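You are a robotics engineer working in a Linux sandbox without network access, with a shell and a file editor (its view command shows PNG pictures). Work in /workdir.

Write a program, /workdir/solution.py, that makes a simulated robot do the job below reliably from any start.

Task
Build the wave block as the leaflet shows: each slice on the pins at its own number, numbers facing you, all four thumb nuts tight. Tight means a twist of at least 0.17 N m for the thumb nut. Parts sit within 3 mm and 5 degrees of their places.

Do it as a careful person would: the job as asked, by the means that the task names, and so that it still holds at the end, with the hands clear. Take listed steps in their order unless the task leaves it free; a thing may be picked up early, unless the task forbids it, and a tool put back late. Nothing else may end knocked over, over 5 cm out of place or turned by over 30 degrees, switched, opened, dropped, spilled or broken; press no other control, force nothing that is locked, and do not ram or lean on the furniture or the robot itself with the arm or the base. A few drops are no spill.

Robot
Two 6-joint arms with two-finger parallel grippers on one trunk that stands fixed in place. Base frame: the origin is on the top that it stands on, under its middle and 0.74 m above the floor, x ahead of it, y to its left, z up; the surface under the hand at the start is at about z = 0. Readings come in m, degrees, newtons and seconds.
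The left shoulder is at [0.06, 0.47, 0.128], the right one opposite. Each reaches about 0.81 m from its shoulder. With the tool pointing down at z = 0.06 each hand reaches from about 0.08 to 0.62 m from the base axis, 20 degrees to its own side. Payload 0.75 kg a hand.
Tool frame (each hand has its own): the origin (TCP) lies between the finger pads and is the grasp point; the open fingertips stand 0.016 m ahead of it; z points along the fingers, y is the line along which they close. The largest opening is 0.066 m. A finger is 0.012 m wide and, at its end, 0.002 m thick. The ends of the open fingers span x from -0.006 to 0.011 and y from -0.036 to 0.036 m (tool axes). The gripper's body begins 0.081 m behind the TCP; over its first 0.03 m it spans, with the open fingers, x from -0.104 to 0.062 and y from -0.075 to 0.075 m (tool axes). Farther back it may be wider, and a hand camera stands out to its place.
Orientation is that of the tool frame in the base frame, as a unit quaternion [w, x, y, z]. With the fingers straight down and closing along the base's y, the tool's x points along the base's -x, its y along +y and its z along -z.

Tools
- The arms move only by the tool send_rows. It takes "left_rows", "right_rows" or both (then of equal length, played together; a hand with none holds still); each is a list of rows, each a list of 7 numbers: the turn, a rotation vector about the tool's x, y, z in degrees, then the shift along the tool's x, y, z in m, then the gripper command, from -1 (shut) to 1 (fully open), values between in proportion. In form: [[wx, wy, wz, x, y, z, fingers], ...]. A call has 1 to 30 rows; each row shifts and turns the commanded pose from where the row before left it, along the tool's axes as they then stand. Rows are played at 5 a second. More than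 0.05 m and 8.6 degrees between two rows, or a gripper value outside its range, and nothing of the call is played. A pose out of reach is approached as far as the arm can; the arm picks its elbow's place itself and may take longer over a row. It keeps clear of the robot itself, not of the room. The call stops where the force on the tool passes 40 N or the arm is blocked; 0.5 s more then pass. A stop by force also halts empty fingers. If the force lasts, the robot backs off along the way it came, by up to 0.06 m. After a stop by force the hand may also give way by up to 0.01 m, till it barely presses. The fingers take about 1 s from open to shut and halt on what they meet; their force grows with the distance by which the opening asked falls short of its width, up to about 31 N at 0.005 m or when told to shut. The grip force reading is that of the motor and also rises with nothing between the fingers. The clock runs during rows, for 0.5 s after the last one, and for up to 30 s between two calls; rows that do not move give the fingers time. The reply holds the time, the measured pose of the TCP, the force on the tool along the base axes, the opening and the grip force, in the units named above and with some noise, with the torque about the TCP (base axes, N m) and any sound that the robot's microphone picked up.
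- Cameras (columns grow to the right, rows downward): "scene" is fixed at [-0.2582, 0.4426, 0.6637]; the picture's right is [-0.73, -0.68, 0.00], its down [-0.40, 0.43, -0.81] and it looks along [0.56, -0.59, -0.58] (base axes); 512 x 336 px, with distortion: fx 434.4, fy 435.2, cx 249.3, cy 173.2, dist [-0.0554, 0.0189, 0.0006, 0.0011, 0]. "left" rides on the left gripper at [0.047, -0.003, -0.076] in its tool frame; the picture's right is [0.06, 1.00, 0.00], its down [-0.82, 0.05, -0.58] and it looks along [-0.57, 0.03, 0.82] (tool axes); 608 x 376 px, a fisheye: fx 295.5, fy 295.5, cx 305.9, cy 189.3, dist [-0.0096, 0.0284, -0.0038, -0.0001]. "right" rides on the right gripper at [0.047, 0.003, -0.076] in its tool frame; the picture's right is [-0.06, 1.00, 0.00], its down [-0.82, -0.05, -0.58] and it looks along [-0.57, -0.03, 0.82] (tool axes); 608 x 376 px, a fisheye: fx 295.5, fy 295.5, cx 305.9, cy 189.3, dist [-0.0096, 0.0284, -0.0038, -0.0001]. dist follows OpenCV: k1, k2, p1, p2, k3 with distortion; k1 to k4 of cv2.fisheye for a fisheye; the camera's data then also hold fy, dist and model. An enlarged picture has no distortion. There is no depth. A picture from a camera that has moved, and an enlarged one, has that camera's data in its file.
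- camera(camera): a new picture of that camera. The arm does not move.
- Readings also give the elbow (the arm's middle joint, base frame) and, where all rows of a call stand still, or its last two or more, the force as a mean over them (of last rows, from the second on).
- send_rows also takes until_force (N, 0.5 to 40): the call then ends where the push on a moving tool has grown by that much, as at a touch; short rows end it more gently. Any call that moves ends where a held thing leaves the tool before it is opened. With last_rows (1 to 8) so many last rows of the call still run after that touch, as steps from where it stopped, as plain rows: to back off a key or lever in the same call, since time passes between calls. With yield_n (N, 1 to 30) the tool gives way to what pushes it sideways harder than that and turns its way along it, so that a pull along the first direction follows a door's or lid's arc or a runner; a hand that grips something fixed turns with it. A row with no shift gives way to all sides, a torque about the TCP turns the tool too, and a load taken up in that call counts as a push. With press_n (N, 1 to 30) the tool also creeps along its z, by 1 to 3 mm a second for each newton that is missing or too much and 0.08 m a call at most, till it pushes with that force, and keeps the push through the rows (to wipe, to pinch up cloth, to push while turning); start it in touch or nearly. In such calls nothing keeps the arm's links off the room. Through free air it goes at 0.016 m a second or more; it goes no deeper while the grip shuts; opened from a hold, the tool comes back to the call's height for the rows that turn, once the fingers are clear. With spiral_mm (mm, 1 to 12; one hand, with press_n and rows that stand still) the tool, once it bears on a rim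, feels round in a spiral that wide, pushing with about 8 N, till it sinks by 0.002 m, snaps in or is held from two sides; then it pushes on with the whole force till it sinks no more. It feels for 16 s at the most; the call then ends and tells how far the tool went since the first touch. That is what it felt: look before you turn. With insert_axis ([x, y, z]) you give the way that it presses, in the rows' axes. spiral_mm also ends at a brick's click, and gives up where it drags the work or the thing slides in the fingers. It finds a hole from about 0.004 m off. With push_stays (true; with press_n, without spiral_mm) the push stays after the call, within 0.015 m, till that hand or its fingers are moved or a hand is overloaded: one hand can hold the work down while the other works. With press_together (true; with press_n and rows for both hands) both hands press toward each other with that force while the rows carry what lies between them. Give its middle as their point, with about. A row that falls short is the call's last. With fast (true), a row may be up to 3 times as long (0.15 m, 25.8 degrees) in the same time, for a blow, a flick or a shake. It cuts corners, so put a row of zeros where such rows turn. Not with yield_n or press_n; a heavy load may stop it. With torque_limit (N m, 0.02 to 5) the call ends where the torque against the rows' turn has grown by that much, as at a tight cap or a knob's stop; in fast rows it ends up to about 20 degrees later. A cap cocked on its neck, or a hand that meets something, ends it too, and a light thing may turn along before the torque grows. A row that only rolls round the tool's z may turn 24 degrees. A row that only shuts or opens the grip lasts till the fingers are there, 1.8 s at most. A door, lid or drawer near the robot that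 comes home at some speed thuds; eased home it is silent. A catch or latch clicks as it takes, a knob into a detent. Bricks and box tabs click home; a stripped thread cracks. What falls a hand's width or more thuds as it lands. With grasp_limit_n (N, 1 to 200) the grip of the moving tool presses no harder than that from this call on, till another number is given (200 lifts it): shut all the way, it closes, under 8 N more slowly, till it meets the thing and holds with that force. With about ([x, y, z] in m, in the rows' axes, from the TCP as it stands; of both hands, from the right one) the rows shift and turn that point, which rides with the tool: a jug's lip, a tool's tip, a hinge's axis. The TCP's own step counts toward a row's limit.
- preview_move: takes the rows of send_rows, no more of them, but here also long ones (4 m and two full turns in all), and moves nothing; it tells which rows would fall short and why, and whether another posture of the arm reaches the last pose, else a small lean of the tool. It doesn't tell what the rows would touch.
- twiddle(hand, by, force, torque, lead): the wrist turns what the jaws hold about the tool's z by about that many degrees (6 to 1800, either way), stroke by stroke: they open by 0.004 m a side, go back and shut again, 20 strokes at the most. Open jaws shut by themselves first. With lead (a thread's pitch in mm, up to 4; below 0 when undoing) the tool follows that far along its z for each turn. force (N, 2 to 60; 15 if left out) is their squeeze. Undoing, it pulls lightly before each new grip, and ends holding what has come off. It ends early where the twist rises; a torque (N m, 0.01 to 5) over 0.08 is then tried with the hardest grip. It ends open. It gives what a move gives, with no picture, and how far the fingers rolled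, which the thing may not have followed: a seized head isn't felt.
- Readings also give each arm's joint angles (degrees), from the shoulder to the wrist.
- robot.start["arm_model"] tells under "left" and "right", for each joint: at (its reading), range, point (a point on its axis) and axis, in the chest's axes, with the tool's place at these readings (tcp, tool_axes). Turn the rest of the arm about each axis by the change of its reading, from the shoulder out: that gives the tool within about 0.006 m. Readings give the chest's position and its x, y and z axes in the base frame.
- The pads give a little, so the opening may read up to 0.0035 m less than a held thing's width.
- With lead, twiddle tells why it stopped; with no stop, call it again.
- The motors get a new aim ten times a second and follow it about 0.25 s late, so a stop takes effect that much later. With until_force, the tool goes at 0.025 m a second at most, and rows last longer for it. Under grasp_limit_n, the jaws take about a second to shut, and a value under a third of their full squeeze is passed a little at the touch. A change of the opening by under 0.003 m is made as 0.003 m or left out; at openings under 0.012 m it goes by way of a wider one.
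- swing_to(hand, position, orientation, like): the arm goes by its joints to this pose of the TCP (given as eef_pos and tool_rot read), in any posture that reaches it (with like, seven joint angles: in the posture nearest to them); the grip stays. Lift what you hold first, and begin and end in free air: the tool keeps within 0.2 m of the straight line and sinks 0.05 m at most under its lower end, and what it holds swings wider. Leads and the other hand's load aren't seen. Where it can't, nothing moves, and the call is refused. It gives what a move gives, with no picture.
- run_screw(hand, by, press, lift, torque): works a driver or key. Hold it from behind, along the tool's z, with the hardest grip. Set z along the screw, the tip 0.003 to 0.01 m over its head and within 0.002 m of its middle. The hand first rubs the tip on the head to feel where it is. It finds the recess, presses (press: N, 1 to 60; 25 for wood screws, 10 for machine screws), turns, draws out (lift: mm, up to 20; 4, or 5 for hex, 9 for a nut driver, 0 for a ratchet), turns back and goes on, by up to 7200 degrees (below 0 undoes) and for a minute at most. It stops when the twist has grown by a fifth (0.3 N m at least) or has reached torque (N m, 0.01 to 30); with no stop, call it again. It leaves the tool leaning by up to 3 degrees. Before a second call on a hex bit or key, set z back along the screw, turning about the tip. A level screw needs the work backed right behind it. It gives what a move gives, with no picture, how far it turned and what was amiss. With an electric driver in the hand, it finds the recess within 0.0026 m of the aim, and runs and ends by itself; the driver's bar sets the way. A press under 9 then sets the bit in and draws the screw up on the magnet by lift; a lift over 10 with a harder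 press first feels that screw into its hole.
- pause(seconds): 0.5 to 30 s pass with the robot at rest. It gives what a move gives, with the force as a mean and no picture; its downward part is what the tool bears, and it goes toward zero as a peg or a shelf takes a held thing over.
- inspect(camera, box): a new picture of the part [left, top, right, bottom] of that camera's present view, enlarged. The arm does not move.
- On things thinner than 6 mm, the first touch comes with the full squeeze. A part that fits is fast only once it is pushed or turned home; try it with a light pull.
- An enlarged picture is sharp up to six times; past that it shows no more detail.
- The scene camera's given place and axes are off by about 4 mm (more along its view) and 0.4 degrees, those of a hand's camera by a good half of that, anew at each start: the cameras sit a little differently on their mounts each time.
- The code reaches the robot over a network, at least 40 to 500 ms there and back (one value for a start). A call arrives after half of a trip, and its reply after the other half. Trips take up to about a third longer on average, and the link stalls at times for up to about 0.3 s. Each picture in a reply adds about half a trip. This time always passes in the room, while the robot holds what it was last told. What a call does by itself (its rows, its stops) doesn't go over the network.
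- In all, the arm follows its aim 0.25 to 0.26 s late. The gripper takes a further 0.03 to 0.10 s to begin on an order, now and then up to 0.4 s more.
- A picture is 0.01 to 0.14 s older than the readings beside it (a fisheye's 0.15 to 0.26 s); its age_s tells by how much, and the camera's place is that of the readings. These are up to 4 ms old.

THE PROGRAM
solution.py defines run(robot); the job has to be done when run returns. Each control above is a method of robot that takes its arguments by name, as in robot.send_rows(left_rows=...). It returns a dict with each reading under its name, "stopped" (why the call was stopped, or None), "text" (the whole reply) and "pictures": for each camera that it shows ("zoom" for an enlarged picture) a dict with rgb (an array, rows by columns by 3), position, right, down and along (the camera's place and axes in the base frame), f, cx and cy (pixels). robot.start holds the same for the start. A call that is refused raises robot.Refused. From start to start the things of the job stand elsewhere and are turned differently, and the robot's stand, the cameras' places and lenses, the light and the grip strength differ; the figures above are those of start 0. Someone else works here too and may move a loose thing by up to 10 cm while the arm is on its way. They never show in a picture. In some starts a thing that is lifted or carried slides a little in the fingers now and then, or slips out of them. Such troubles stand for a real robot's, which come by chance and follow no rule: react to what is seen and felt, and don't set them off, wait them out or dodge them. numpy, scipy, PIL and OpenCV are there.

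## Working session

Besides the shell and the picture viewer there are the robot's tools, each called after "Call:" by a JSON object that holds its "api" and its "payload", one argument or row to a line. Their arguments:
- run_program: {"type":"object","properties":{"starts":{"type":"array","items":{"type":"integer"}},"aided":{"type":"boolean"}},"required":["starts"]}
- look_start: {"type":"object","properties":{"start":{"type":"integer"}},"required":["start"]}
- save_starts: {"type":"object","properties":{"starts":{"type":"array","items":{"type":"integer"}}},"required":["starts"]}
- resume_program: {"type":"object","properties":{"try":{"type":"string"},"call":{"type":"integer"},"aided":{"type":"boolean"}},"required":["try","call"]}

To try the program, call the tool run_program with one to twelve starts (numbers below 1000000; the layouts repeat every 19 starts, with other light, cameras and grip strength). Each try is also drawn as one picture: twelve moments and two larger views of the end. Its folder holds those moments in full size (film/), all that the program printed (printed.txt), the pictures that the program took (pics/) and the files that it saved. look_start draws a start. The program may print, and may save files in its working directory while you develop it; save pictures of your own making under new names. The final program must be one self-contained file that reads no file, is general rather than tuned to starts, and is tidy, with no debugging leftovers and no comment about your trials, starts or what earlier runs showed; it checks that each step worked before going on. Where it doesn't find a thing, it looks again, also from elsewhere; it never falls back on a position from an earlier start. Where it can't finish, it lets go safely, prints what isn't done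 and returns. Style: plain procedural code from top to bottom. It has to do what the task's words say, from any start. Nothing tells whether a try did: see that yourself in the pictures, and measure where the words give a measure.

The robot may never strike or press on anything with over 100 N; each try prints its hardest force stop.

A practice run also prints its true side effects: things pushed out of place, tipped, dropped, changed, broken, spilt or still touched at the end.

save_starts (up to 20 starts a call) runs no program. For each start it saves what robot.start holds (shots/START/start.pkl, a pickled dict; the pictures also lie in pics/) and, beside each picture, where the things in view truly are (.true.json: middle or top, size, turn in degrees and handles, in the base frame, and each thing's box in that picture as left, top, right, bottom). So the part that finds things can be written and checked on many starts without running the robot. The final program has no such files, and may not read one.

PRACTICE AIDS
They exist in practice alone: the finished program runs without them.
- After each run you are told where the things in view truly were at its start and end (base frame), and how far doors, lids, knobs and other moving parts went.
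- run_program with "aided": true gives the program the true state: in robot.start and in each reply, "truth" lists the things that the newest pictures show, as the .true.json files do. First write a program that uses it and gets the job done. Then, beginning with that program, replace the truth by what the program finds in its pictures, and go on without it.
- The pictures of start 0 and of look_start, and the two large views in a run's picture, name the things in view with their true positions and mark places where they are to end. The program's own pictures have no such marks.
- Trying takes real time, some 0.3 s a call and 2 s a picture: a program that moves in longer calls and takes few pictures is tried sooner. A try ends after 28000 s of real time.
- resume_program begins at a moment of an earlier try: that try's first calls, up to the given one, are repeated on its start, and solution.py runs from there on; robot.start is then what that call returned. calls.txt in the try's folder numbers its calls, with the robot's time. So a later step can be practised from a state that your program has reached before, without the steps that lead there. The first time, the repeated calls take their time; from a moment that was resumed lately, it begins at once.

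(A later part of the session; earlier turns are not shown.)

Call:
{"api": "run_program", "payload": {
  "starts": [228,229,230,231,232,233,234,235,236,237,238,239]
}}

```text
start 228: the program ran to its end; ended at 931 s after 557 calls; force stops 0; side effects: none; picture: runs/053_start228/film.png
truly, at the start (base frame, m): contour slice middle [0.249, -0.432, 0.036], turned -83.0 degrees; contour slice middle [0.174, 0.072, 0.039], turned -68.0 degrees; contour slice middle [0.448, -0.496, 0.039], turned -101.0 degrees; contour slice middle [0.372, 0.139, 0.038], turned -89.0 degrees; contour slice middle [0.355, -0.42, 0.035], turned -177.0 degrees; contour slice middle [0.287, 0.071, 0.031], turned 53.0 degrees; contour slice middle [0.451, 0.197, 0.028], turned 111.0 degrees; contour slice middle [0.477, -0.426, 0.029], turned -53.0 degrees; contour slice middle [0.277, 0.174, 0.033], turned -96.0 degrees; contour slice middle [0.275, -0.478, 0.038], turned -93.0 degrees; contour slice middle [0.417, 0.104, 0.043], turned -89.0 degrees; contour slice middle [0.272, -0.385, 0.046], turned -93.0 degrees; spacer block middle [0.403, -0.056, 0.008], turned -176.0 degrees; clamp bar middle [0.315, -0.178, 0.008], turned -84.0 degrees; spacer block middle [0.409, -0.319, 0.008], turned -6.0 degrees; clamp bar middle [0.366, -0.149, 0.008], turned -89.0 degrees
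truly, at the end (base frame, m): contour slice middle [0.225, -0.041, 0.05], turned -90.0 degrees; contour slice middle [0.225, -0.059, 0.053], turned -90.0 degrees; contour slice middle [0.225, -0.078, 0.053], turned -90.0 degrees; contour slice middle [0.225, -0.097, 0.052], turned -90.0 degrees; contour slice middle [0.225, -0.116, 0.049], turned -90.0 degrees; contour slice middle [0.225, -0.135, 0.045], turned -90.0 degrees; contour slice middle [0.225, -0.154, 0.042], turned -90.0 degrees; contour slice middle [0.225, -0.173, 0.043], turned -90.0 degrees; contour slice middle [0.225, -0.192, 0.047], turned -90.0 degrees; contour slice middle [0.225, -0.211, 0.052], turned -90.0 degrees; contour slice middle [0.225, -0.23, 0.057], turned -90.0 degrees; contour slice middle [0.225, -0.249, 0.06], turned -90.0 degrees; spacer block middle [0.225, 0.005, 0.022], turned -90.0 degrees; clamp bar middle [0.195, -0.146, 0.037], turned -90.0 degrees; spacer block middle [0.224, -0.295, 0.022], turned 90.0 degrees; clamp bar middle [0.256, -0.146, 0.037], turned -90.0 degrees
Not done: 4 of the nuts not in place.
calls 557 real 1080 cpu 72

start 229: the program ran to its end; ended at 1109 s after 566 calls; force stops 0; side effects: none; picture: runs/053_start229/film.png
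truly, at the start (base frame, m): contour slice middle [0.442, -0.373, 0.036], turned -99.0 degrees; contour slice middle [0.291, 0.213, 0.039], turned -116.0 degrees; contour slice middle [0.56, -0.416, 0.039], turned -88.0 degrees; contour slice middle [0.444, 0.19, 0.038], turned -91.0 degrees; contour slice middle [0.341, -0.34, 0.035], turned 96.0 degrees; contour slice middle [0.3, 0.113, 0.031], turned -83.0 degrees; contour slice middle [0.622, 0.116, 0.028], turned 30.0 degrees; contour slice middle [0.305, -0.436, 0.029], turned -97.0 degrees; contour slice middle [0.413, 0.15, 0.033], turned -90.0 degrees; contour slice middle [0.259, -0.512, 0.038], turned -95.0 degrees; contour slice middle [0.44, 0.094, 0.043], turned -90.0 degrees; contour slice middle [0.227, -0.371, 0.046], turned -97.0 degrees; spacer block middle [0.47, 0.019, 0.008], turned -28.0 degrees; clamp bar middle [0.399, -0.136, 0.008], turned -90.0 degrees; spacer block middle [0.476, -0.217, 0.008], turned 8.0 degrees; clamp bar middle [0.347, -0.102, 0.008], turned -87.0 degrees
truly, at the end (base frame, m): contour slice middle [0.275, -0.04, 0.05], turned -90.0 degrees; contour slice middle [0.275, -0.059, 0.053], turned -90.0 degrees; contour slice middle [0.275, -0.078, 0.053], turned -90.0 degrees; contour slice middle [0.275, -0.097, 0.052], turned -90.0 degrees; contour slice middle [0.275, -0.116, 0.049], turned -90.0 degrees; contour slice middle [0.275, -0.135, 0.045], turned -90.0 degrees; contour slice middle [0.275, -0.154, 0.042], turned -90.0 degrees; contour slice middle [0.275, -0.173, 0.043], turned -90.0 degrees; contour slice middle [0.275, -0.192, 0.047], turned -90.0 degrees; contour slice middle [0.275, -0.211, 0.052], turned -90.0 degrees; contour slice middle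 [0.275, -0.23, 0.057], turned -90.0 degrees; contour slice middle [0.275, -0.249, 0.06], turned -90.0 degrees; spacer block middle [0.276, 0.005, 0.022], turned -90.0 degrees; clamp bar middle [0.306, -0.145, 0.037], turned -90.0 degrees; spacer block middle [0.276, -0.295, 0.022], turned -90.0 degrees; clamp bar middle [0.245, -0.146, 0.037], turned -90.0 degrees
Not done: 4 of the nuts not in place.
calls 566 real 1235 cpu 72

start 230: the program ran to its end; ended at 900 s after 545 calls; force stops 0; side effects: none; picture: runs/053_start230/film.png
truly, at the start (base frame, m): contour slice middle [0.327, -0.443, 0.036], turned -124.0 degrees; contour slice middle [0.262, 0.236, 0.039], turned -89.0 degrees; contour slice middle [0.466, -0.471, 0.039], turned -95.0 degrees; contour slice middle [0.507, 0.151, 0.038], turned -104.0 degrees; contour slice middle [0.446, -0.35, 0.035], turned -87.0 degrees; contour slice middle [0.227, 0.096, 0.031], turned -108.0 degrees; contour slice middle [0.381, 0.259, 0.028], turned -88.0 degrees; contour slice middle [0.429, -0.428, 0.029], turned -99.0 degrees; contour slice middle [0.254, 0.165, 0.033], turned -120.0 degrees; contour slice middle [0.25, -0.368, 0.038], turned -85.0 degrees; contour slice middle [0.464, 0.104, 0.043], turned -84.0 degrees; contour slice middle [0.35, -0.348, 0.046], turned -104.0 degrees; spacer block middle [0.471, 0.001, 0.008], turned 3.0 degrees; clamp bar middle [0.368, -0.129, 0.008], turned -89.0 degrees; spacer block middle [0.474, -0.258, 0.008], turned 0.0 degrees; clamp bar middle [0.415, -0.133, 0.008], turned -85.0 degrees
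truly, at the end (base frame, m): contour slice middle [0.275, -0.041, 0.05], turned -90.0 degrees; contour slice middle [0.275, -0.059, 0.053], turned -90.0 degrees; contour slice middle [0.275, -0.078, 0.053], turned -90.0 degrees; contour slice middle [0.275, -0.097, 0.052], turned -90.0 degrees; contour slice middle [0.275, -0.116, 0.049], turned -90.0 degrees; contour slice middle [0.275, -0.135, 0.045], turned -90.0 degrees; contour slice middle [0.275, -0.154, 0.042], turned -90.0 degrees; contour slice middle [0.275, -0.173, 0.043], turned -90.0 degrees; contour slice middle [0.275, -0.192, 0.047], turned -90.0 degrees; contour slice middle [0.275, -0.211, 0.052], turned -90.0 degrees; contour slice middle [0.275, -0.23, 0.057], turned -90.0 degrees; contour slice middle [0.275, -0.249, 0.06], turned -90.0 degrees; spacer block middle [0.274, 0.005, 0.022], turned 90.0 degrees; clamp bar middle [0.244, -0.145, 0.037], turned -90.0 degrees; spacer block middle [0.275, -0.295, 0.022], turned 90.0 degrees; clamp bar middle [0.306, -0.145, 0.037], turned -90.0 degrees
Not done: 4 of the nuts not in place.
calls 545 real 1038 cpu 65

start 231: the program ran to its end; ended at 899 s after 529 calls; force stops 0; side effects: none; picture: runs/053_start231/film.png
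truly, at the start (base frame, m): contour slice middle [0.234, -0.349, 0.036], turned -108.0 degrees; contour slice middle [0.26, 0.197, 0.039], turned -100.0 degrees; contour slice middle [0.43, -0.48, 0.039], turned -110.0 degrees; contour slice middle [0.42, 0.153, 0.038], turned -93.0 degrees; contour slice middle [0.333, -0.448, 0.035], turned -77.0 degrees; contour slice middle [0.334, 0.061, 0.031], turned -84.0 degrees; contour slice middle [0.538, 0.162, 0.028], turned -121.0 degrees; contour slice middle [0.427, -0.409, 0.029], turned -119.0 degrees; contour slice middle [0.214, 0.092, 0.033], turned -69.0 degrees; contour slice middle [0.234, -0.512, 0.038], turned -87.0 degrees; contour slice middle [0.466, 0.082, 0.043], turned -54.0 degrees; contour slice middle [0.226, -0.424, 0.046], turned -116.0 degrees; spacer block middle [0.473, -0.061, 0.008], turned -14.0 degrees; clamp bar middle [0.353, -0.132, 0.008], turned -93.0 degrees; spacer block middle [0.466, -0.211, 0.008], turned 164.0 degrees; clamp bar middle [0.407, -0.134, 0.008], turned -86.0 degrees
truly, at the end (base frame, m): contour slice middle [0.275, -0.04, 0.05], turned -90.0 degrees; contour slice middle [0.275, -0.059, 0.053], turned -90.0 degrees; contour slice middle [0.275, -0.079, 0.053], turned -90.0 degrees; contour slice middle [0.275, -0.097, 0.052], turned -90.0 degrees; contour slice middle [0.275, -0.116, 0.049], turned -90.0 degrees; contour slice middle [0.275, -0.136, 0.045], turned -90.0 degrees; contour slice middle [0.275, -0.154, 0.042], turned -90.0 degrees; contour slice middle [0.275, -0.173, 0.043], turned -90.0 degrees; contour slice middle [0.275, -0.193, 0.047], turned -90.0 degrees; contour slice middle [0.275, -0.211, 0.052], turned -90.0 degrees; contour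 slice middle [0.275, -0.23, 0.057], turned -90.0 degrees; contour slice middle [0.275, -0.249, 0.06], turned -90.0 degrees; spacer block middle [0.275, 0.006, 0.022], turned -90.0 degrees; clamp bar middle [0.244, -0.144, 0.037], turned -90.0 degrees; spacer block middle [0.276, -0.296, 0.022], turned -90.0 degrees; clamp bar middle [0.305, -0.146, 0.037], turned -90.0 degrees
Not done: 4 of the nuts not in place.
calls 529 real 1145 cpu 77

start 232: the program ran to its end; ended at 893 s after 514 calls; force stops 0; side effects: none; picture: runs/053_start232/film.png
truly, at the start (base frame, m): contour slice middle [0.293, -0.4, 0.036], turned -74.0 degrees; contour slice middle [0.349, 0.225, 0.039], turned -106.0 degrees; contour slice middle [0.507, -0.481, 0.039], turned -96.0 degrees; contour slice middle [0.445, 0.139, 0.038], turned -109.0 degrees; contour slice middle [0.49, -0.362, 0.035], turned -2.0 degrees; contour slice middle [0.323, 0.135, 0.031], turned -67.0 degrees; contour slice middle [0.54, 0.177, 0.028], turned -154.0 degrees; contour slice middle [0.382, -0.495, 0.029], turned -98.0 degrees; contour slice middle [0.22, 0.066, 0.033], turned -59.0 degrees; contour slice middle [0.248, -0.506, 0.038], turned -75.0 degrees; contour slice middle [0.448, 0.047, 0.043], turned -87.0 degrees; contour slice middle [0.4, -0.378, 0.046], turned -114.0 degrees; spacer block middle [0.472, -0.137, 0.008], turned -10.0 degrees; clamp bar middle [0.374, -0.169, 0.008], turned -87.0 degrees; spacer block middle [0.477, -0.253, 0.008], turned 0.0 degrees; clamp bar middle [0.427, -0.156, 0.008], turned -91.0 degrees
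truly, at the end (base frame, m): contour slice middle [0.275, -0.04, 0.05], turned -90.0 degrees; contour slice middle [0.275, -0.06, 0.053], turned -90.0 degrees; contour slice middle [0.275, -0.078, 0.053], turned -90.0 degrees; contour slice middle [0.275, -0.097, 0.052], turned -90.0 degrees; contour slice middle [0.275, -0.117, 0.049], turned -90.0 degrees; contour slice middle [0.275, -0.135, 0.045], turned -90.0 degrees; contour slice middle [0.275, -0.154, 0.042], turned -90.0 degrees; contour slice middle [0.275, -0.173, 0.043], turned -90.0 degrees; contour slice middle [0.275, -0.192, 0.047], turned -90.0 degrees; contour slice middle [0.275, -0.211, 0.052], turned -90.0 degrees; contour slice middle [0.275, -0.231, 0.057], turned -90.0 degrees; contour slice middle [0.275, -0.249, 0.06], turned -90.0 degrees; spacer block middle [0.274, 0.005, 0.022], turned -90.0 degrees; clamp bar middle [0.244, -0.146, 0.037], turned -90.0 degrees; spacer block middle [0.275, -0.296, 0.022], turned 90.0 degrees; clamp bar middle [0.305, -0.146, 0.037], turned -90.0 degrees
Not done: 4 of the nuts not in place.
calls 514 real 1013 cpu 65

start 233: the program ran to its end; ended at 995 s after 550 calls; force stops 0; side effects: none; picture: runs/053_start233/film.png
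truly, at the start (base frame, m): contour slice middle [0.328, -0.398, 0.036], turned -80.0 degrees; contour slice middle [0.3, 0.232, 0.039], turned -82.0 degrees; contour slice middle [0.438, -0.506, 0.039], turned -67.0 degrees; contour slice middle [0.433, 0.119, 0.038], turned -98.0 degrees; contour slice middle [0.483, -0.353, 0.035], turned -167.0 degrees; contour slice middle [0.33, 0.071, 0.031], turned 121.0 degrees; contour slice middle [0.405, 0.226, 0.028], turned -153.0 degrees; contour slice middle [0.43, -0.435, 0.029], turned -96.0 degrees; contour slice middle [0.214, 0.1, 0.033], turned -95.0 degrees; contour slice middle [0.307, -0.497, 0.038], turned -79.0 degrees; contour slice middle [0.431, 0.066, 0.043], turned -85.0 degrees; contour slice middle [0.338, -0.348, 0.046], turned -101.0 degrees; spacer block middle [0.352, -0.056, 0.008], turned -172.0 degrees; clamp bar middle [0.177, -0.26, 0.008], turned -87.0 degrees; spacer block middle [0.472, -0.143, 0.008], turned -169.0 degrees; clamp bar middle [0.418, -0.145, 0.008], turned -88.0 degrees
truly, at the end (base frame, m): contour slice middle [0.275, -0.041, 0.05], turned -90.0 degrees; contour slice middle [0.275, -0.059, 0.053], turned -90.0 degrees; contour slice middle [0.275, -0.078, 0.053], turned -90.0 degrees; contour slice middle [0.275, -0.097, 0.052], turned -90.0 degrees; contour slice middle [0.275, -0.116, 0.049], turned -90.0 degrees; contour slice middle [0.275, -0.135, 0.045], turned -90.0 degrees; contour slice middle [0.275, -0.154, 0.042], turned -90.0 degrees; contour slice middle [0.275, -0.173, 0.043], turned -90.0 degrees; contour slice middle [0.275, -0.192, 0.047], turned -90.0 degrees; contour slice middle [0.275, -0.211, 0.052], turned -90.0 degrees; contour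 slice middle [0.275, -0.23, 0.057], turned -90.0 degrees; contour slice middle [0.275, -0.249, 0.06], turned -90.0 degrees; spacer block middle [0.276, 0.006, 0.022], turned 90.0 degrees; clamp bar middle [0.244, -0.145, 0.037], turned -90.0 degrees; spacer block middle [0.274, -0.295, 0.022], turned -90.0 degrees; clamp bar middle [0.305, -0.145, 0.037], turned -90.0 degrees
Not done: 4 of the nuts not in place.
calls 550 real 1157 cpu 72

start 234: the program ran to its end; ended at 825 s after 485 calls; force stops 0; side effects: none; picture: runs/053_start234/film.png
truly, at the start (base frame, m): contour slice middle [0.284, -0.419, 0.036], turned -56.0 degrees; contour slice middle [0.383, 0.23, 0.039], turned -60.0 degrees; contour slice middle [0.437, -0.506, 0.039], turned -78.0 degrees; contour slice middle [0.436, 0.162, 0.038], turned -115.0 degrees; contour slice middle [0.443, -0.341, 0.035], turned -75.0 degrees; contour slice middle [0.253, 0.062, 0.031], turned 111.0 degrees; contour slice middle [0.488, 0.288, 0.028], turned 136.0 degrees; contour slice middle [0.428, -0.42, 0.029], turned -104.0 degrees; contour slice middle [0.252, 0.124, 0.033], turned -107.0 degrees; contour slice middle [0.333, -0.473, 0.038], turned -92.0 degrees; contour slice middle [0.504, 0.097, 0.043], turned -84.0 degrees; contour slice middle [0.297, -0.352, 0.046], turned -79.0 degrees; spacer block middle [0.459, -0.076, 0.008], turned -26.0 degrees; clamp bar middle [0.359, -0.153, 0.008], turned -89.0 degrees; spacer block middle [0.472, -0.195, 0.008], turned 10.0 degrees; clamp bar middle [0.403, -0.108, 0.008], turned -89.0 degrees
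truly, at the end (base frame, m): contour slice middle [0.275, -0.04, 0.05], turned -90.0 degrees; contour slice middle [0.275, -0.059, 0.053], turned -90.0 degrees; contour slice middle [0.275, -0.078, 0.053], turned -90.0 degrees; contour slice middle [0.275, -0.097, 0.052], turned -90.0 degrees; contour slice middle [0.275, -0.116, 0.049], turned -90.0 degrees; contour slice middle [0.275, -0.135, 0.045], turned -90.0 degrees; contour slice middle [0.275, -0.154, 0.042], turned -90.0 degrees; contour slice middle [0.275, -0.173, 0.043], turned -90.0 degrees; contour slice middle [0.275, -0.192, 0.047], turned -90.0 degrees; contour slice middle [0.275, -0.211, 0.052], turned -90.0 degrees; contour slice middle [0.275, -0.23, 0.057], turned -90.0 degrees; contour slice middle [0.275, -0.249, 0.06], turned -90.0 degrees; spacer block middle [0.275, 0.006, 0.022], turned -90.0 degrees; clamp bar middle [0.244, -0.144, 0.037], turned -90.0 degrees; spacer block middle [0.275, -0.296, 0.022], turned -90.0 degrees; clamp bar middle [0.306, -0.144, 0.037], turned -90.0 degrees
Not done: 4 of the nuts not in place.
calls 485 real 984 cpu 76

start 235: the program ran to its end; ended at 827 s after 493 calls; force stops 0; side effects: none; picture: runs/053_start235/film.png
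truly, at the start (base frame, m): contour slice middle [0.318, -0.493, 0.036], turned -102.0 degrees; contour slice middle [0.206, 0.164, 0.039], turned -91.0 degrees; contour slice middle [0.423, -0.536, 0.039], turned -76.0 degrees; contour slice middle [0.505, 0.093, 0.038], turned -92.0 degrees; contour slice middle [0.428, -0.379, 0.035], turned 95.0 degrees; contour slice middle [0.319, 0.04, 0.031], turned -120.0 degrees; contour slice middle [0.369, 0.129, 0.028], turned -123.0 degrees; contour slice middle [0.503, -0.474, 0.029], turned 82.0 degrees; contour slice middle [0.212, 0.019, 0.033], turned -93.0 degrees; contour slice middle [0.258, -0.552, 0.038], turned -98.0 degrees; contour slice middle [0.466, 0.027, 0.043], turned -76.0 degrees; contour slice middle [0.324, -0.44, 0.046], turned -97.0 degrees; spacer block middle [0.471, -0.078, 0.008], turned 12.0 degrees; clamp bar middle [0.358, -0.167, 0.008], turned -87.0 degrees; spacer block middle [0.467, -0.194, 0.008], turned 8.0 degrees; clamp bar middle [0.4, -0.159, 0.008], turned -89.0 degrees
truly, at the end (base frame, m): contour slice middle [0.275, -0.091, 0.05], turned -90.0 degrees; contour slice middle [0.275, -0.109, 0.053], turned -90.0 degrees; contour slice middle [0.275, -0.128, 0.053], turned -90.0 degrees; contour slice middle [0.275, -0.147, 0.052], turned -90.0 degrees; contour slice middle [0.275, -0.166, 0.049], turned -90.0 degrees; contour slice middle [0.275, -0.185, 0.045], turned -90.0 degrees; contour slice middle [0.275, -0.204, 0.042], turned -90.0 degrees; contour slice middle [0.275, -0.223, 0.043], turned -90.0 degrees; contour slice middle [0.275, -0.243, 0.047], turned -90.0 degrees; contour slice middle [0.275, -0.261, 0.052], turned -90.0 degrees; contour slice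 middle [0.275, -0.28, 0.057], turned -90.0 degrees; contour slice middle [0.275, -0.299, 0.06], turned -90.0 degrees; spacer block middle [0.274, -0.045, 0.022], turned 90.0 degrees; clamp bar middle [0.245, -0.196, 0.037], turned -90.0 degrees; spacer block middle [0.275, -0.345, 0.022], turned -90.0 degrees; clamp bar middle [0.305, -0.196, 0.037], turned -90.0 degrees
Not done: 4 of the nuts not in place.
calls 493 real 973 cpu 69

start 236: the program ran to its end; ended at 845 s after 504 calls; force stops 0; side effects: none; picture: runs/053_start236/film.png
truly, at the start (base frame, m): contour slice middle [0.259, -0.437, 0.036], turned -115.0 degrees; contour slice middle [0.275, 0.193, 0.039], turned -68.0 degrees; contour slice middle [0.538, -0.463, 0.039], turned -116.0 degrees; contour slice middle [0.449, 0.128, 0.038], turned -73.0 degrees; contour slice middle [0.48, -0.392, 0.035], turned -90.0 degrees; contour slice middle [0.311, 0.078, 0.031], turned -73.0 degrees; contour slice middle [0.473, 0.213, 0.028], turned 16.0 degrees; contour slice middle [0.408, -0.434, 0.029], turned -92.0 degrees; contour slice middle [0.256, 0.133, 0.033], turned -90.0 degrees; contour slice middle [0.357, -0.48, 0.038], turned -73.0 degrees; contour slice middle [0.459, 0.017, 0.043], turned -67.0 degrees; contour slice middle [0.276, -0.375, 0.046], turned -89.0 degrees; spacer block middle [0.427, -0.108, 0.008], turned -8.0 degrees; clamp bar middle [0.382, -0.121, 0.008], turned -89.0 degrees; spacer block middle [0.382, -0.338, 0.008], turned 120.0 degrees; clamp bar middle [0.143, -0.153, 0.008], turned -74.0 degrees
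truly, at the end (base frame, m): contour slice middle [0.275, -0.04, 0.05], turned -90.0 degrees; contour slice middle [0.275, -0.059, 0.053], turned -90.0 degrees; contour slice middle [0.275, -0.078, 0.053], turned -90.0 degrees; contour slice middle [0.275, -0.097, 0.052], turned -90.0 degrees; contour slice middle [0.275, -0.116, 0.049], turned -90.0 degrees; contour slice middle [0.275, -0.135, 0.045], turned -90.0 degrees; contour slice middle [0.275, -0.154, 0.042], turned -90.0 degrees; contour slice middle [0.275, -0.174, 0.043], turned -90.0 degrees; contour slice middle [0.275, -0.192, 0.047], turned -90.0 degrees; contour slice middle [0.275, -0.211, 0.052], turned -90.0 degrees; contour slice middle [0.275, -0.231, 0.057], turned -90.0 degrees; contour slice middle [0.275, -0.249, 0.06], turned -90.0 degrees; spacer block middle [0.275, 0.005, 0.022], turned -90.0 degrees; clamp bar middle [0.305, -0.145, 0.037], turned -90.0 degrees; spacer block middle [0.275, -0.295, 0.022], turned 90.0 degrees; clamp bar middle [0.244, -0.145, 0.037], turned -90.0 degrees
Not done: 4 of the nuts not in place.
calls 504 real 988 cpu 63

start 237: the program ran to its end; ended at 1003 s after 545 calls; force stops 0; side effects: none; picture: runs/053_start237/film.png
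truly, at the start (base frame, m): contour slice middle [0.276, -0.45, 0.036], turned -91.0 degrees; contour slice middle [0.242, 0.239, 0.039], turned -109.0 degrees; contour slice middle [0.487, -0.503, 0.039], turned -82.0 degrees; contour slice middle [0.48, 0.127, 0.038], turned -80.0 degrees; contour slice middle [0.428, -0.381, 0.035], turned -93.0 degrees; contour slice middle [0.388, 0.049, 0.031], turned -2.0 degrees; contour slice middle [0.472, 0.243, 0.028], turned -39.0 degrees; contour slice middle [0.584, -0.433, 0.029], turned 81.0 degrees; contour slice middle [0.231, 0.092, 0.033], turned -104.0 degrees; contour slice middle [0.435, -0.429, 0.038], turned -101.0 degrees; contour slice middle [0.466, 0.067, 0.043], turned -108.0 degrees; contour slice middle [0.31, -0.384, 0.046], turned -95.0 degrees; spacer block middle [0.475, -0.073, 0.008], turned -7.0 degrees; clamp bar middle [0.346, -0.184, 0.008], turned -85.0 degrees; spacer block middle [0.451, -0.262, 0.008], turned 170.0 degrees; clamp bar middle [0.407, -0.186, 0.008], turned -89.0 degrees
truly, at the end (base frame, m): contour slice middle [0.275, -0.04, 0.05], turned -90.0 degrees; contour slice middle [0.275, -0.059, 0.053], turned -90.0 degrees; contour slice middle [0.275, -0.078, 0.053], turned -90.0 degrees; contour slice middle [0.275, -0.097, 0.052], turned -90.0 degrees; contour slice middle [0.275, -0.116, 0.049], turned -90.0 degrees; contour slice middle [0.275, -0.135, 0.045], turned -90.0 degrees; contour slice middle [0.275, -0.154, 0.042], turned -90.0 degrees; contour slice middle [0.275, -0.173, 0.043], turned -90.0 degrees; contour slice middle [0.275, -0.192, 0.047], turned -90.0 degrees; contour slice middle [0.275, -0.211, 0.052], turned -90.0 degrees; contour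 slice middle [0.275, -0.231, 0.057], turned -90.0 degrees; contour slice middle [0.275, -0.249, 0.06], turned -90.0 degrees; spacer block middle [0.274, 0.005, 0.022], turned -89.0 degrees; clamp bar middle [0.245, -0.145, 0.037], turned -90.0 degrees; spacer block middle [0.274, -0.296, 0.022], turned 90.0 degrees; clamp bar middle [0.305, -0.145, 0.037], turned -90.0 degrees
Not done: 4 of the nuts not in place.
calls 545 real 1148 cpu 76

start 238: the program ran to its end; ended at 1077 s after 555 calls; force stops 0; side effects: none; picture: runs/053_start238/film.png
truly, at the start (base frame, m): contour slice middle [0.226, -0.366, 0.036], turned -106.0 degrees; contour slice middle [0.456, 0.101, 0.039], turned -95.0 degrees; contour slice middle [0.544, -0.464, 0.039], turned -124.0 degrees; contour slice middle [0.313, 0.217, 0.038], turned -66.0 degrees; contour slice middle [0.454, -0.369, 0.035], turned -85.0 degrees; contour slice middle [0.341, 0.077, 0.031], turned 138.0 degrees; contour slice middle [0.477, 0.217, 0.028], turned 144.0 degrees; contour slice middle [0.44, -0.44, 0.029], turned -91.0 degrees; contour slice middle [0.305, 0.157, 0.033], turned -88.0 degrees; contour slice middle [0.357, -0.509, 0.038], turned -73.0 degrees; contour slice middle [0.429, 0.054, 0.043], turned -101.0 degrees; contour slice middle [0.34, -0.389, 0.046], turned -78.0 degrees; spacer block middle [0.485, -0.09, 0.008], turned -3.0 degrees; clamp bar middle [0.351, -0.177, 0.008], turned -94.0 degrees; spacer block middle [0.461, -0.296, 0.008], turned 179.0 degrees; clamp bar middle [0.417, -0.173, 0.008], turned -92.0 degrees
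truly, at the end (base frame, m): contour slice middle [0.275, -0.04, 0.05], turned -90.0 degrees; contour slice middle [0.275, -0.06, 0.053], turned -90.0 degrees; contour slice middle [0.275, -0.078, 0.053], turned -90.0 degrees; contour slice middle [0.275, -0.097, 0.052], turned -90.0 degrees; contour slice middle [0.275, -0.116, 0.049], turned -90.0 degrees; contour slice middle [0.275, -0.135, 0.045], turned -90.0 degrees; contour slice middle [0.275, -0.154, 0.042], turned -90.0 degrees; contour slice middle [0.275, -0.173, 0.043], turned -90.0 degrees; contour slice middle [0.275, -0.192, 0.047], turned -90.0 degrees; contour slice middle [0.275, -0.211, 0.052], turned -90.0 degrees; contour slice middle [0.275, -0.23, 0.057], turned -90.0 degrees; contour slice middle [0.275, -0.249, 0.06], turned -90.0 degrees; spacer block middle [0.275, 0.005, 0.022], turned -90.0 degrees; clamp bar middle [0.245, -0.145, 0.037], turned -90.0 degrees; spacer block middle [0.276, -0.295, 0.022], turned 90.0 degrees; clamp bar middle [0.306, -0.145, 0.037], turned -90.0 degrees
Not done: 4 of the nuts not in place.
calls 555 real 1159 cpu 68

start 239: the program ran to its end; ended at 856 s after 529 calls; force stops 0; side effects: none; picture: runs/053_start239/film.png
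truly, at the start (base frame, m): contour slice middle [0.295, -0.504, 0.036], turned -111.0 degrees; contour slice middle [0.364, 0.167, 0.039], turned -102.0 degrees; contour slice middle [0.525, -0.531, 0.039], turned -73.0 degrees; contour slice middle [0.455, 0.079, 0.038], turned -102.0 degrees; contour slice middle [0.439, -0.413, 0.035], turned 106.0 degrees; contour slice middle [0.262, 0.021, 0.031], turned -96.0 degrees; contour slice middle [0.503, 0.173, 0.028], turned -147.0 degrees; contour slice middle [0.43, -0.467, 0.029], turned -92.0 degrees; contour slice middle [0.329, 0.082, 0.033], turned -101.0 degrees; contour slice middle [0.415, -0.558, 0.038], turned -86.0 degrees; contour slice middle [0.459, 0.023, 0.043], turned -84.0 degrees; contour slice middle [0.335, -0.416, 0.046], turned -90.0 degrees; spacer block middle [0.463, -0.101, 0.008], turned -3.0 degrees; clamp bar middle [0.347, -0.227, 0.008], turned -95.0 degrees; spacer block middle [0.464, -0.278, 0.008], turned 0.0 degrees; clamp bar middle [0.408, -0.181, 0.008], turned 97.0 degrees
truly, at the end (base frame, m): contour slice middle [0.275, -0.09, 0.05], turned -90.0 degrees; contour slice middle [0.275, -0.109, 0.053], turned -90.0 degrees; contour slice middle [0.275, -0.128, 0.053], turned -90.0 degrees; contour slice middle [0.275, -0.147, 0.052], turned -90.0 degrees; contour slice middle [0.275, -0.166, 0.049], turned -90.0 degrees; contour slice middle [0.275, -0.185, 0.045], turned -90.0 degrees; contour slice middle [0.275, -0.204, 0.042], turned -90.0 degrees; contour slice middle [0.275, -0.223, 0.043], turned -90.0 degrees; contour slice middle [0.275, -0.242, 0.047], turned -90.0 degrees; contour slice middle [0.275, -0.261, 0.052], turned -90.0 degrees; contour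 slice middle [0.275, -0.28, 0.057], turned -90.0 degrees; contour slice middle [0.275, -0.3, 0.06], turned -90.0 degrees; spacer block middle [0.274, -0.044, 0.022], turned 90.0 degrees; clamp bar middle [0.244, -0.195, 0.037], turned -90.0 degrees; spacer block middle [0.276, -0.345, 0.022], turned -90.0 degrees; clamp bar middle [0.305, -0.195, 0.037], turned 90.0 degrees
Not done: 4 of the nuts not in place.
calls 529 real 1080 cpu 94
```

```bash
cd /workdir; for d in runs/053_*; do echo "== $d"; awk '/INJECT/{p=1} p' $d/notes.txt | grep "INJECT\|LOST\|put a bar\|no route\|stopped\|plan \|NOT PICK\|holes\|rolled\|search_again\|below\|slide\|big miss\|missing" | cut -c1-130 | head -24; done
```

```text
== runs/053_start228
[447] INJECT slip 0 left 17 20 [  1.6  -35.62  93.74]
[458] put a bar [ 0.13  1.55 -2.  ] [-0.5 -0.6 10.5]
[459] plan a bar [ 0.12 -0.13] cost 11.92 table [0.32 0.  ] [('right', 0, 0, 14)]
[471] put a bar [-0.5   0.2  -0.72] [ 1.8  3.9 12.7]
[472] plan a bar [0.32 0.  ] cost 6.27 seat [ 0.19 -0.15] [('left', 0, 0, 14), ('right', -12, 0, 14)]
[500] plan a bar [ 0.36 -0.15] cost 5.49 seat [ 0.25 -0.15] [('left', 0, 0, 14), ('right', 0, 0, 14)]
[515] INJECT slip 1 right 16 19 [ 1.57 37.02 93.16]
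[526] put a bar [ 0.95 -0.12  0.67] [-0.6  0.   7.5]
[527] plan a bar [ 0.32 -0.12] cost 7.91 seat [ 0.25 -0.15] [('left', -12, 0, 14), ('right', -25, 0, 14)]
== runs/053_start229
[455] INJECT slip 0 right 20 20 [  3.02 -34.57  63.5 ]
[464] put a bar [0.1  2.79 0.68] [ 1.1 -4.7  6.6]
[465] plan a bar [ 0.35 -0.09] cost 13.46 seat [ 0.25 -0.14] [('left', 0, 0, 14), ('right', -40, 0, 14)]
[476] NOT PICKED a bar False
[476] plan a bar [ 0.35 -0.09] cost 15.18 seat [ 0.25 -0.14] [('left', -25, 0, 14), ('right', -25, 0, 14)]
[507] plan a bar [ 0.4  -0.14] cost 5.73 seat [ 0.31 -0.14] [('left', -12, 0, 14), ('right', 0, 0, 14)]
[522] INJECT slip 1 right 8 18 [-2.88 66.93 91.51]
[533] put a bar [-0.02 -0.6  -0.83] [1.3 0.5 8.2]
[534] plan a bar [ 0.37 -0.11] cost 7.63 seat [ 0.31 -0.14] [('left', 0, 0, 14), ('right', -25, 0, 14)]
== runs/053_start230
[446] INJECT slip 0 left 15 20 [  1.57 -36.82 103.47]
[457] put a bar [-0.29  0.11 -0.4 ] [ 1.  -0.8  3.1]
[458] plan a bar [ 0.17 -0.13] cost 5.85 seat [ 0.25 -0.14] [('left', -12, 0, 14), ('right', 0, 0, 14)]
[486] plan a bar [ 0.42 -0.13] cost 5.77 seat [ 0.31 -0.14] [('left', -12, 0, 14), ('right', 0, 0, 14)]
[502] INJECT slip 1 left 17 19 [ 1.62 34.59 83.63]
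[513] put a bar [-0.03  0.34 -1.98] [1.6 0.1 8.7]
[514] plan a bar [ 0.37 -0.18] cost 7.88 seat [ 0.31 -0.14] [('left', -25, 0, 14), ('right', -12, 0, 14)]
[534] stopped: stopped in row 3 (left hand): it sank and bears again, or is held from two sides; the commanded pose is now the mea
== runs/053_start231
[434] INJECT slip 0 right 4 20 [-105.58 -101.87   62.25]
[445] put a bar [ 0.15 -1.42  0.91] [ 0.3 -1.4 10.4]
[446] plan a bar [ 0.17 -0.01] cost 8.35 seat [ 0.24 -0.15] [('left', -12, 0, 14), ('right', -12, 0, 14)]
[473] plan a bar [ 0.4  -0.14] cost 5.55 seat [ 0.3  -0.15] [('left', 0, 0, 14), ('right', 0, 0, 14)]
[487] INJECT slip 1 left 15 18 [ 1.81 37.16 93.74]
[498] put a bar [ 1.13 -1.08 -1.94] [ 1.3 -0.1  3.4]
[499] plan a bar [ 0.37 -0.18] cost 6.47 seat [ 0.3  -0.15] [('left', -12, 0, 14), ('right', -12, 0, 14)]
== runs/053_start232
[411] INJECT slip 0 right 4 20 [23.89 89.25 65.65]
[422] put a bar [ 1.59  1.1  -1.88] [-5.3  9.   2.4]
[423] plan a bar [ 0.38 -0.14] cost 6.95 seat [ 0.24 -0.14] [('left', 0, 0, 14), ('right', -12, 0, 14)]
[455] plan a bar [ 0.43 -0.15] cost 7.01 seat [ 0.31 -0.14] [('left', -12, 0, 14), ('right', 0, 0, 14)]
[471] INJECT slip 1 right 12 19 [  2.72  39.7  123.17]
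[482] put a bar [ 0.46 -1.16  0.43] [ 1.3 -1.   2.4]
[483] plan a bar [ 0.37 -0.12] cost 6.70 seat [ 0.31 -0.14] [('left', 0, 0, 14), ('right', -12, 0, 14)]
== runs/053_start233
[440] INJECT slip 0 left 15 21 [  1.81 -37.72 131.19]
[451] put a bar [-0.99  0.96 -1.87] [-0.5  0.8  9.3]
[452] plan a bar [ 0.18 -0.18] cost 12.13 table [0.36 0.  ] [('right', 0, 0, 14)]
[464] put a bar [-0.73  0.06  0.7 ] [-6.9 -9.7 -1.4]
[465] plan a bar [0.36 0.  ] cost 6.15 seat [ 0.24 -0.15] [('left', 0, 0, 14), ('right', -12, 0, 14)]
[493] plan a bar [ 0.42 -0.15] cost 5.73 seat [ 0.31 -0.15] [('left', -12, 0, 14), ('right', 0, 0, 14)]
[507] INJECT slip 1 right 7 19 [  0.88 106.26  91.86]
[518] put a bar [-0.55  0.55 -0.46] [-0.3  0.1  0.9]
[519] plan a bar [ 0.38 -0.12] cost 5.95 seat [ 0.31 -0.15] [('left', 0, 0, 14), ('right', -12, 0, 14)]
== runs/053_start234
[388] INJECT slip 0 left 3 19 [ 9.35 84.   52.89]
[399] put a bar [ 0.97 -0.25  0.32] [-0.9 -1.5 17.1]
[401] plan a bar [ 0.37 -0.18] cost 6.80 seat [ 0.25 -0.14] [('left', -12, 0, 14), ('right', -12, 0, 14)]
[428] plan a bar [ 0.41 -0.1 ] cost 5.40 seat [ 0.31 -0.14] [('left', 0, 0, 14), ('right', 0, 0, 14)]
[442] INJECT slip 1 left 9 18 [ -4.84  61.47 106.38]
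[453] put a bar [ 0.97 -0.14  0.84] [-0.5 -1.9 10.3]
[454] plan a bar [ 0.37 -0.16] cost 6.42 seat [ 0.31 -0.14] [('left', -12, 0, 14), ('right', -12, 0, 14)]
== runs/053_start235
[398] INJECT slip 0 right 20 24 [  1.83 -34.52 112.26]
[409] put a bar [-1.79 -0.73  1.31] [-1.2 -0.9  2.9]
[410] plan a bar [ 0.16 -0.13] cost 8.17 seat [ 0.24 -0.2 ] [('left', -25, 0, 14), ('right', -12, 0, 14)]
[437] plan a bar [ 0.4  -0.16] cost 5.75 seat [ 0.3 -0.2] [('left', -12, 0, 14), ('right', 0, 0, 14)]
[451] INJECT slip 1 right 4 18 [-31.16 116.52  63.81]
[462] put a bar [ 0.41 -0.11  0.95] [0.2 0.3 2.7]
[463] plan a bar [ 0.39 -0.14] cost 7.84 seat [ 0.3 -0.2] [('left', -25, 0, 14), ('right', -12, 0, 14)]
== runs/053_start236
[409] INJECT slip 0 left 10 26 [-146.25  -97.22  105.49]
[420] put a bar [-1.33  0.95 -1.34] [-1.  -0.2  9.3]
[421] plan a bar [ 0.13 -0.03] cost 5.92 seat [ 0.24 -0.15] [('left', -12, 0, 14), ('right', 0, 0, 14)]
[448] plan a bar [ 0.37 -0.12] cost 5.65 seat [ 0.3  -0.15] [('left', 0, 0, 14), ('right', 0, 0, 14)]
[461] INJECT slip 1 left 4 17 [-19.78  98.82  63.59]
[472] put a bar [-0.58  0.23 -0.18] [-0.7  0.7 13.1]
[473] plan a bar [ 0.36 -0.15] cost 6.18 seat [ 0.3  -0.15] [('left', -12, 0, 14), ('right', -12, 0, 14)]
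== runs/053_start237
[445] INJECT slip 0 left 7 21 [-69.59 -94.5   93.98]
[456] put a bar [-1.03  0.81 -0.53] [ 0.2 -0.2  4.7]
[457] plan a bar [ 0.15 -0.1 ] cost 6.34 seat [ 0.25 -0.14] [('left', -12, 0, 14), ('right', -12, 0, 14)]
[478] stopped: stopped in row 3 (left hand): it sank and bears again, or is held from two sides; the commanded pose is now the mea
[486] plan a bar [ 0.41 -0.18] cost 7.18 seat [ 0.31 -0.14] [('left', -25, 0, 14), ('right', 0, 0, 14)]
[502] INJECT slip 1 right 2 19 [ 44.59 131.84  34.18]
[513] put a bar [-1.34 -0.77 -0.8 ] [ 1.5 -1.6  5. ]
[514] plan a bar [ 0.41 -0.16] cost 6.38 seat [ 0.31 -0.14] [('left', -12, 0, 14), ('right', -12, 0, 14)]
== runs/053_start238
[451] INJECT slip 0 right 17 18 [  1.3  -33.99  75.69]
[462] put a bar [ 0.08 -1.63  1.76] [ 0.9 -2.3  2.5]
[463] plan a bar [ 0.17 -0.12] cost 7.42 seat [ 0.24 -0.14] [('left', -12, 0, 14), ('right', -12, 0, 14)]
[494] plan a bar [ 0.41 -0.17] cost 7.08 seat [ 0.3  -0.14] [('left', -25, 0, 14), ('right', 0, 0, 14)]
[509] INJECT slip 1 right 7 19 [ 20.17 110.18  91.69]
[520] put a bar [ 1.31 -1.13  1.03] [ 1.5 -1.   2.6]
[521] plan a bar [ 0.38 -0.13] cost 6.11 seat [ 0.3  -0.14] [('left', 0, 0, 14), ('right', -12, 0, 14)]
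== runs/053_start239
[428] INJECT slip 0 right 6 22 [-104.75 -101.13   84.34]
[439] put a bar [ 0.31 -0.06  0.04] [ 1.3 -1.1  2.2]
[440] plan a bar [ 0.17 -0.06] cost 6.16 seat [ 0.24 -0.2 ] [('left', -12, 0, 14), ('right', -12, 0, 14)]
[467] plan a bar [ 0.4  -0.18] cost 5.95 seat [ 0.3 -0.2] [('left', -12, 0, 14), ('right', 0, 0, 14)]
[484] INJECT slip 1 right 9 18 [ -2.94  63.62 106.38]
[495] put a bar [ 0.46  0.8  -1.02] [ 3.4 -3.2  5.3]
[496] plan a bar [ 0.37 -0.16] cost 7.85 seat [ 0.3 -0.2] [('left', -25, 0, 14), ('right', -12, 0, 14)]
```

```bash
cd /workdir; for b in $(ls runs | cut -c1-3 | sort -u | tail -32); do n=$(ls -d runs/${b}_* | wc -l); [ $n -ge 6 ] || continue; echo "== batch $b ($n)"; for d in runs/${b}_*; do [ -f $d/notes.txt ] || continue; f=$(grep -h "FAILED\|LOST" $d/notes.txt | grep -v "INJECT" | sed 's/\[(.*//' | tr '\n' ';' | cut -c1-150); [ -n "$f" ] && [ $b != 053 ] && echo "  $(basename $d) $f => $(head -c 70 $d/printed.txt | head -1)"; done; done
```

```text
== batch 022 (12)
  022_start114 [381] FAILED slice 11 ; => The wave block is built and its four nuts are tight.
  022_start123 [592] FAILED a nut ;[594] LOST a nut [ 0.2  -0.34  0.04] 0;[843] FAILED a nut ;[845] LOST a nut [ 0.16 -0.03  0.07] 0; => The wave block is built and its four nuts are tight.
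  022_start136 [887] FAILED a nut ;[889] LOST a nut [0.15 0.01 0.04] 0; => The wave block is built and its four nuts are tight.
  022_start137 [516] FAILED a nut ;[518] LOST a nut [0.17 0.01 0.04] 0; => The wave block is built and its four nuts are tight.
  022_start142 [365] FAILED a spacer ;[367] LOST a spacer [ 0.46 -0.06  0.04] 0; => The wave block is built and its four nuts are tight.
== batch 024 (12)
== batch 026 (12)
  026_start179 [550] FAILED a nut ;[554] LOST a nut [0.24 0.01 0.09] 0;[790] FAILED a nut ;[854] FAILED a nut ;[939] FAILED a nut ;[1055] FAILED a nut ; => Not done: 4 of the nuts not in place.
  026_start182 [333] FAILED slice 11 ;[505] FAILED a bar ;[507] LOST a bar [ 0.36 -0.19  0.07] 0; => The wave block is built and its four nuts are tight.
== batch 029 (12)
== batch 030 (12)
  030_start195 [356] FAILED a spacer ;[358] LOST a spacer [ 0.35 -0.05  0.1 ] 0;[458] FAILED a bar ;[460] LOST a bar [ 0.13 -0.04  0.1 ] 0;[488] FAILED a bar ;[490]  => The wave block is built and its four nuts are tight.
  030_start196 [476] FAILED a nut ;[492] LOST a nut [0.15 0.24 0.01] 0; => The wave block is built and its four nuts are tight.
  030_start197 [421] FAILED a bar ;[423] LOST a bar [ 0.33 -0.17  0.11] 0;[449] FAILED a bar ;[451] LOST a bar [ 0.39 -0.16  0.06] 0; => Not done: 1 of the bars not in place; 4 of the nuts not in place.
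  030_start199 [256] FAILED slice 8 ;[533] FAILED a nut ;[535] LOST a nut [0.18 0.01 0.05] 0; => The wave block is built and its four nuts are tight.
== batch 033 (12)
  033_start212 [577] FAILED a nut ;[579] LOST 0; => The wave block is built and its four nuts are tight.
  033_start214 [201] FAILED slice 6 ;[203] LOST 0;[436] FAILED a spacer ;[438] LOST 0; => The wave block is built and its four nuts are tight.
  033_start217 [394] FAILED a spacer ;[396] LOST 0; => The wave block is built and its four nuts are tight.
== batch 040 (12)
  040_start218 [602] FAILED a nut ; => The wave block is built and its four nuts are tight.
  040_start219 [89] FAILED slice 2 ; => The wave block is built and its four nuts are tight.
  040_start223 [725] FAILED a nut ; => The wave block is built and its four nuts are tight.
  040_start225 [470] FAILED a bar ;[474] LOST 0; => The wave block is built and its four nuts are tight.
  040_start228 [496] FAILED a bar ; => The wave block is built and its four nuts are tight.
== batch 041 (12)
== batch 042 (12)
== batch 053 (12)
```

```bash
cd /workdir; cat src/80_nuts.py
```

```text
# ---------------------------------------------------------------- the thumb nuts

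def is_held_down(arm):
    """Whether the hand is pulling at something that is fast."""
    return is_holding(arm) and arm["force"][2] < -BEYOND_FRICTION


def is_askew(arm):
    """Whether the held nut has slid so far off the tool's axis that the wrist can't turn it on its stud."""
    return np.linalg.norm(arm["hold"][:2, 3]) > 0.0045 or arm["hold"][2, 2] > -math.cos(math.radians(8))


def start_thread(job, hand, place, stroke, feel):
    """Set the held nut on its stud and give it a first turn; returns its seat's middle if it holds under a pull."""
    arm, goals = job["arms"][hand], meet_pins(job, [hand], place)
    if not goals or is_askew(arm):
        return None
    if feel or height_over(arm, goals[hand]) > ENTRY["nut"] + 0.0002:
        feel_down(job, hand, 6, 0.003)
        lead(job, {hand: held_pose(arm)}, -0.001, 0.003, free=False)
    before = held_pose(arm)
    if height_over(arm, goals[hand]) > ENTRY["nut"] + 0.003 or roll(job, hand, stroke, 0.0, 12) or not is_holding(arm):
        return None
    after = held_pose(arm)
    for height in (0.006, 0.011):
        lead(job, {hand: after}, height, 0.004, free=False)
        note('  pulled', float(held_pose(arm)[2, 3] - after[2, 3])*1000, (after[:3,3]-before[:3,3])*1000, (after[:3,3]-goals[hand][:3,3])*1000, arm['force'], arm['gap'])
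        if is_held_down(arm):
            return np.append((before + after)[:2, 3] / 2, goals[hand][2, 3])
    return None


def find_on_stud(job, hand, nut, place):
    """Open the fingers and look whether the nut has stayed on its stud; returns its seat's middle if so."""
    job["arms"][hand]["held"] = None
    set_gap(job, [hand], NUT_GAP)
    rise(job, hand, 0.03)
    view = look(job, hand)
    goal = local_plate(job, view) @ place
    fit = fit_pose([view], nut["shape"], raised(goal, 0.005), spread((1, 1, 3), 1), bodies_of(resting(job), nut))
    shift = fit["pose"][:3, 3] - goal[:3, 3]
    note('  on stud', shift*1000, fit['support'], fit['count'])
    return goal[:3, 3] if fit["support"] > 0.55 and np.linalg.norm(shift[:2]) < 0.002 else None


def wind_back(job, hand, tool):
    """Open the fingers and bring them back to the start of the stroke, centred on the nut; returns whether they are."""
    arm = job["arms"][hand]
    joints = joints_for(arm, tool, -5.0)
    roll(job, hand, joints[5] - arm["joints"][5], NUT_GAP, 24)
    if apart(arm["pose"], tool)[0] > 0.003 or not arm["aim known"]:
        settle(job, {hand: tool}, 0.0015, 1.0, 3)
        play(job, {hand: [joints, joints]})
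    elif apart(arm["pose"], tool)[0] > 0.0016:
        play(job, {hand: [joints, joints]})
    note('  back', (arm['pose'][:3,3]-tool[:3,3])*1000, arm['joints'][5]-joints[5])
    return apart(arm["pose"], tool)[0] < 0.005


def try_twist(job, hand):
    """Grip the nut and turn it on in small steps till it is firm or the pads slip; returns the twist that it bore."""
    arm, twists, borne = job["arms"][hand], [0.0, 0.0], 0.0
    for _ in range(13):
        if roll(job, hand, 4, 0.0, 4, NUT_ON_PADS) or not is_holding(arm):
            break
        twists.append(arm["torque"][2])
        borne = max(borne, min(twists[-3:]), FIRM * (min(twists[-2:]) > FIRM))
        note('   twist', arm['joints'][5], arm['torque'], arm['force'], arm['gap']*1000, arm['pose'][:3,3]*1000)
        if borne >= FIRM or borne > TIGHT and twists[-1] < borne - 0.08:
            break
    return borne


def tighten(job, nut, snug):
    """Turn a nut on its thread, stroke by stroke, till it is tight, and take the hand off it."""
    hand, tool, stroke = nut["turning"]
    arm, misses, proofs = job["arms"][hand], 0, 0
    for _ in range(3600 // stroke):
        if not wind_back(job, hand, tool @ frame((-NUT_ON_PADS * snug, 0, 0))):
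            misses += 1
        elif snug:
            twist = try_twist(job, hand)
            snug, proofs = twist > SNUG, proofs + int(twist > TIGHT) + int(twist >= FIRM)
        else:
            snug = bool(roll(job, hand, stroke, 0.0, 12, torque_limit=SNUG))
            nut["turned"] += stroke
            note('  stroke', arm['joints'][5], arm['gap']*1000, (arm['pose'][:3,3]-tool[:3,3])*1000, arm['torque'][2])
        misses += arm["gap"] < 2 * NUT_RADIUS - 0.006
        if proofs >= 2 or misses >= 3:
            break
    nut["tight"] = proofs > 0
    roll(job, hand, -2, NUT_GAP, 24)
    rise(job, hand, 0.06)
    nut["doubtful"] = nut["turned"] < LEAST_TURN or not is_seated(job, look(job, hand), nut, nut["place"], 0.007)
    checkpoint(job, 'tightened')


def screw_on(job, hand, place):
    """Put the held nut on its stud and tighten it; returns whether it has taken its thread."""
    arm = job["arms"][hand]
    nut, middle = arm["held"], None
    _, tool, stroke = plan_strokes(job, arm, job["plate"] @ place, bodies_of(resting(job)))
    if not stroke:
        return False
    place = frame(place[:3, 3], turn("z", yaw_of(inverse(job["plate"]) @ tool @ arm["hold"])))
    note('nut', hand, 'stroke', stroke, joints_for(arm, tool))
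    for attempt in range(3):
        if carry_to(job, [hand], over_seat(job, nut, job["plate"] @ place), True):
            break
        middle = start_thread(job, hand, place, stroke, attempt > 0)
        if middle is not None or not lift_off(job, [hand], place) or is_askew(arm):
            break
    near = apart(held_pose(arm), job["plate"] @ place)[0] < 0.06
    if middle is None and near and (is_held_down(arm) or not is_holding(arm)):
        middle = find_on_stud(job, hand, nut, place)
    if middle is None:
        return False
    arm["held"] = None
    tool = frame(middle + [0, 0, NUT_TOOL_HEIGHT], tool[:3, :3])
    nut.update(pose=job["plate"] @ place, place=place, turning=(hand, tool, stroke), turned=stroke)
    checkpoint(job, 'threaded')
    tighten(job, nut, False)
    return True


def go_over(job, nut):
    """Come back to a nut that is on its stud and try it once more, as its neighbours may have eased it."""
    hand, tool, stroke = nut["turning"]
    arm, middle = job["arms"][hand], tool @ frame(rotation=turn("z", stroke / 2))
    make_way_for(job, hand)
    arm["grip"] = grip_for(NUT_GAP + 0.004)
    if travel(job, hand, raised(middle, NUT_HEIGHT + 0.004), careful=True):
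        return
    settle(job, {hand: raised(middle, NUT_HEIGHT + 0.004)}, 0.0015, 1.0, 3)
    if not glide(job, {hand: middle}, 0.006, still=1):
        tighten(job, nut, True)
```

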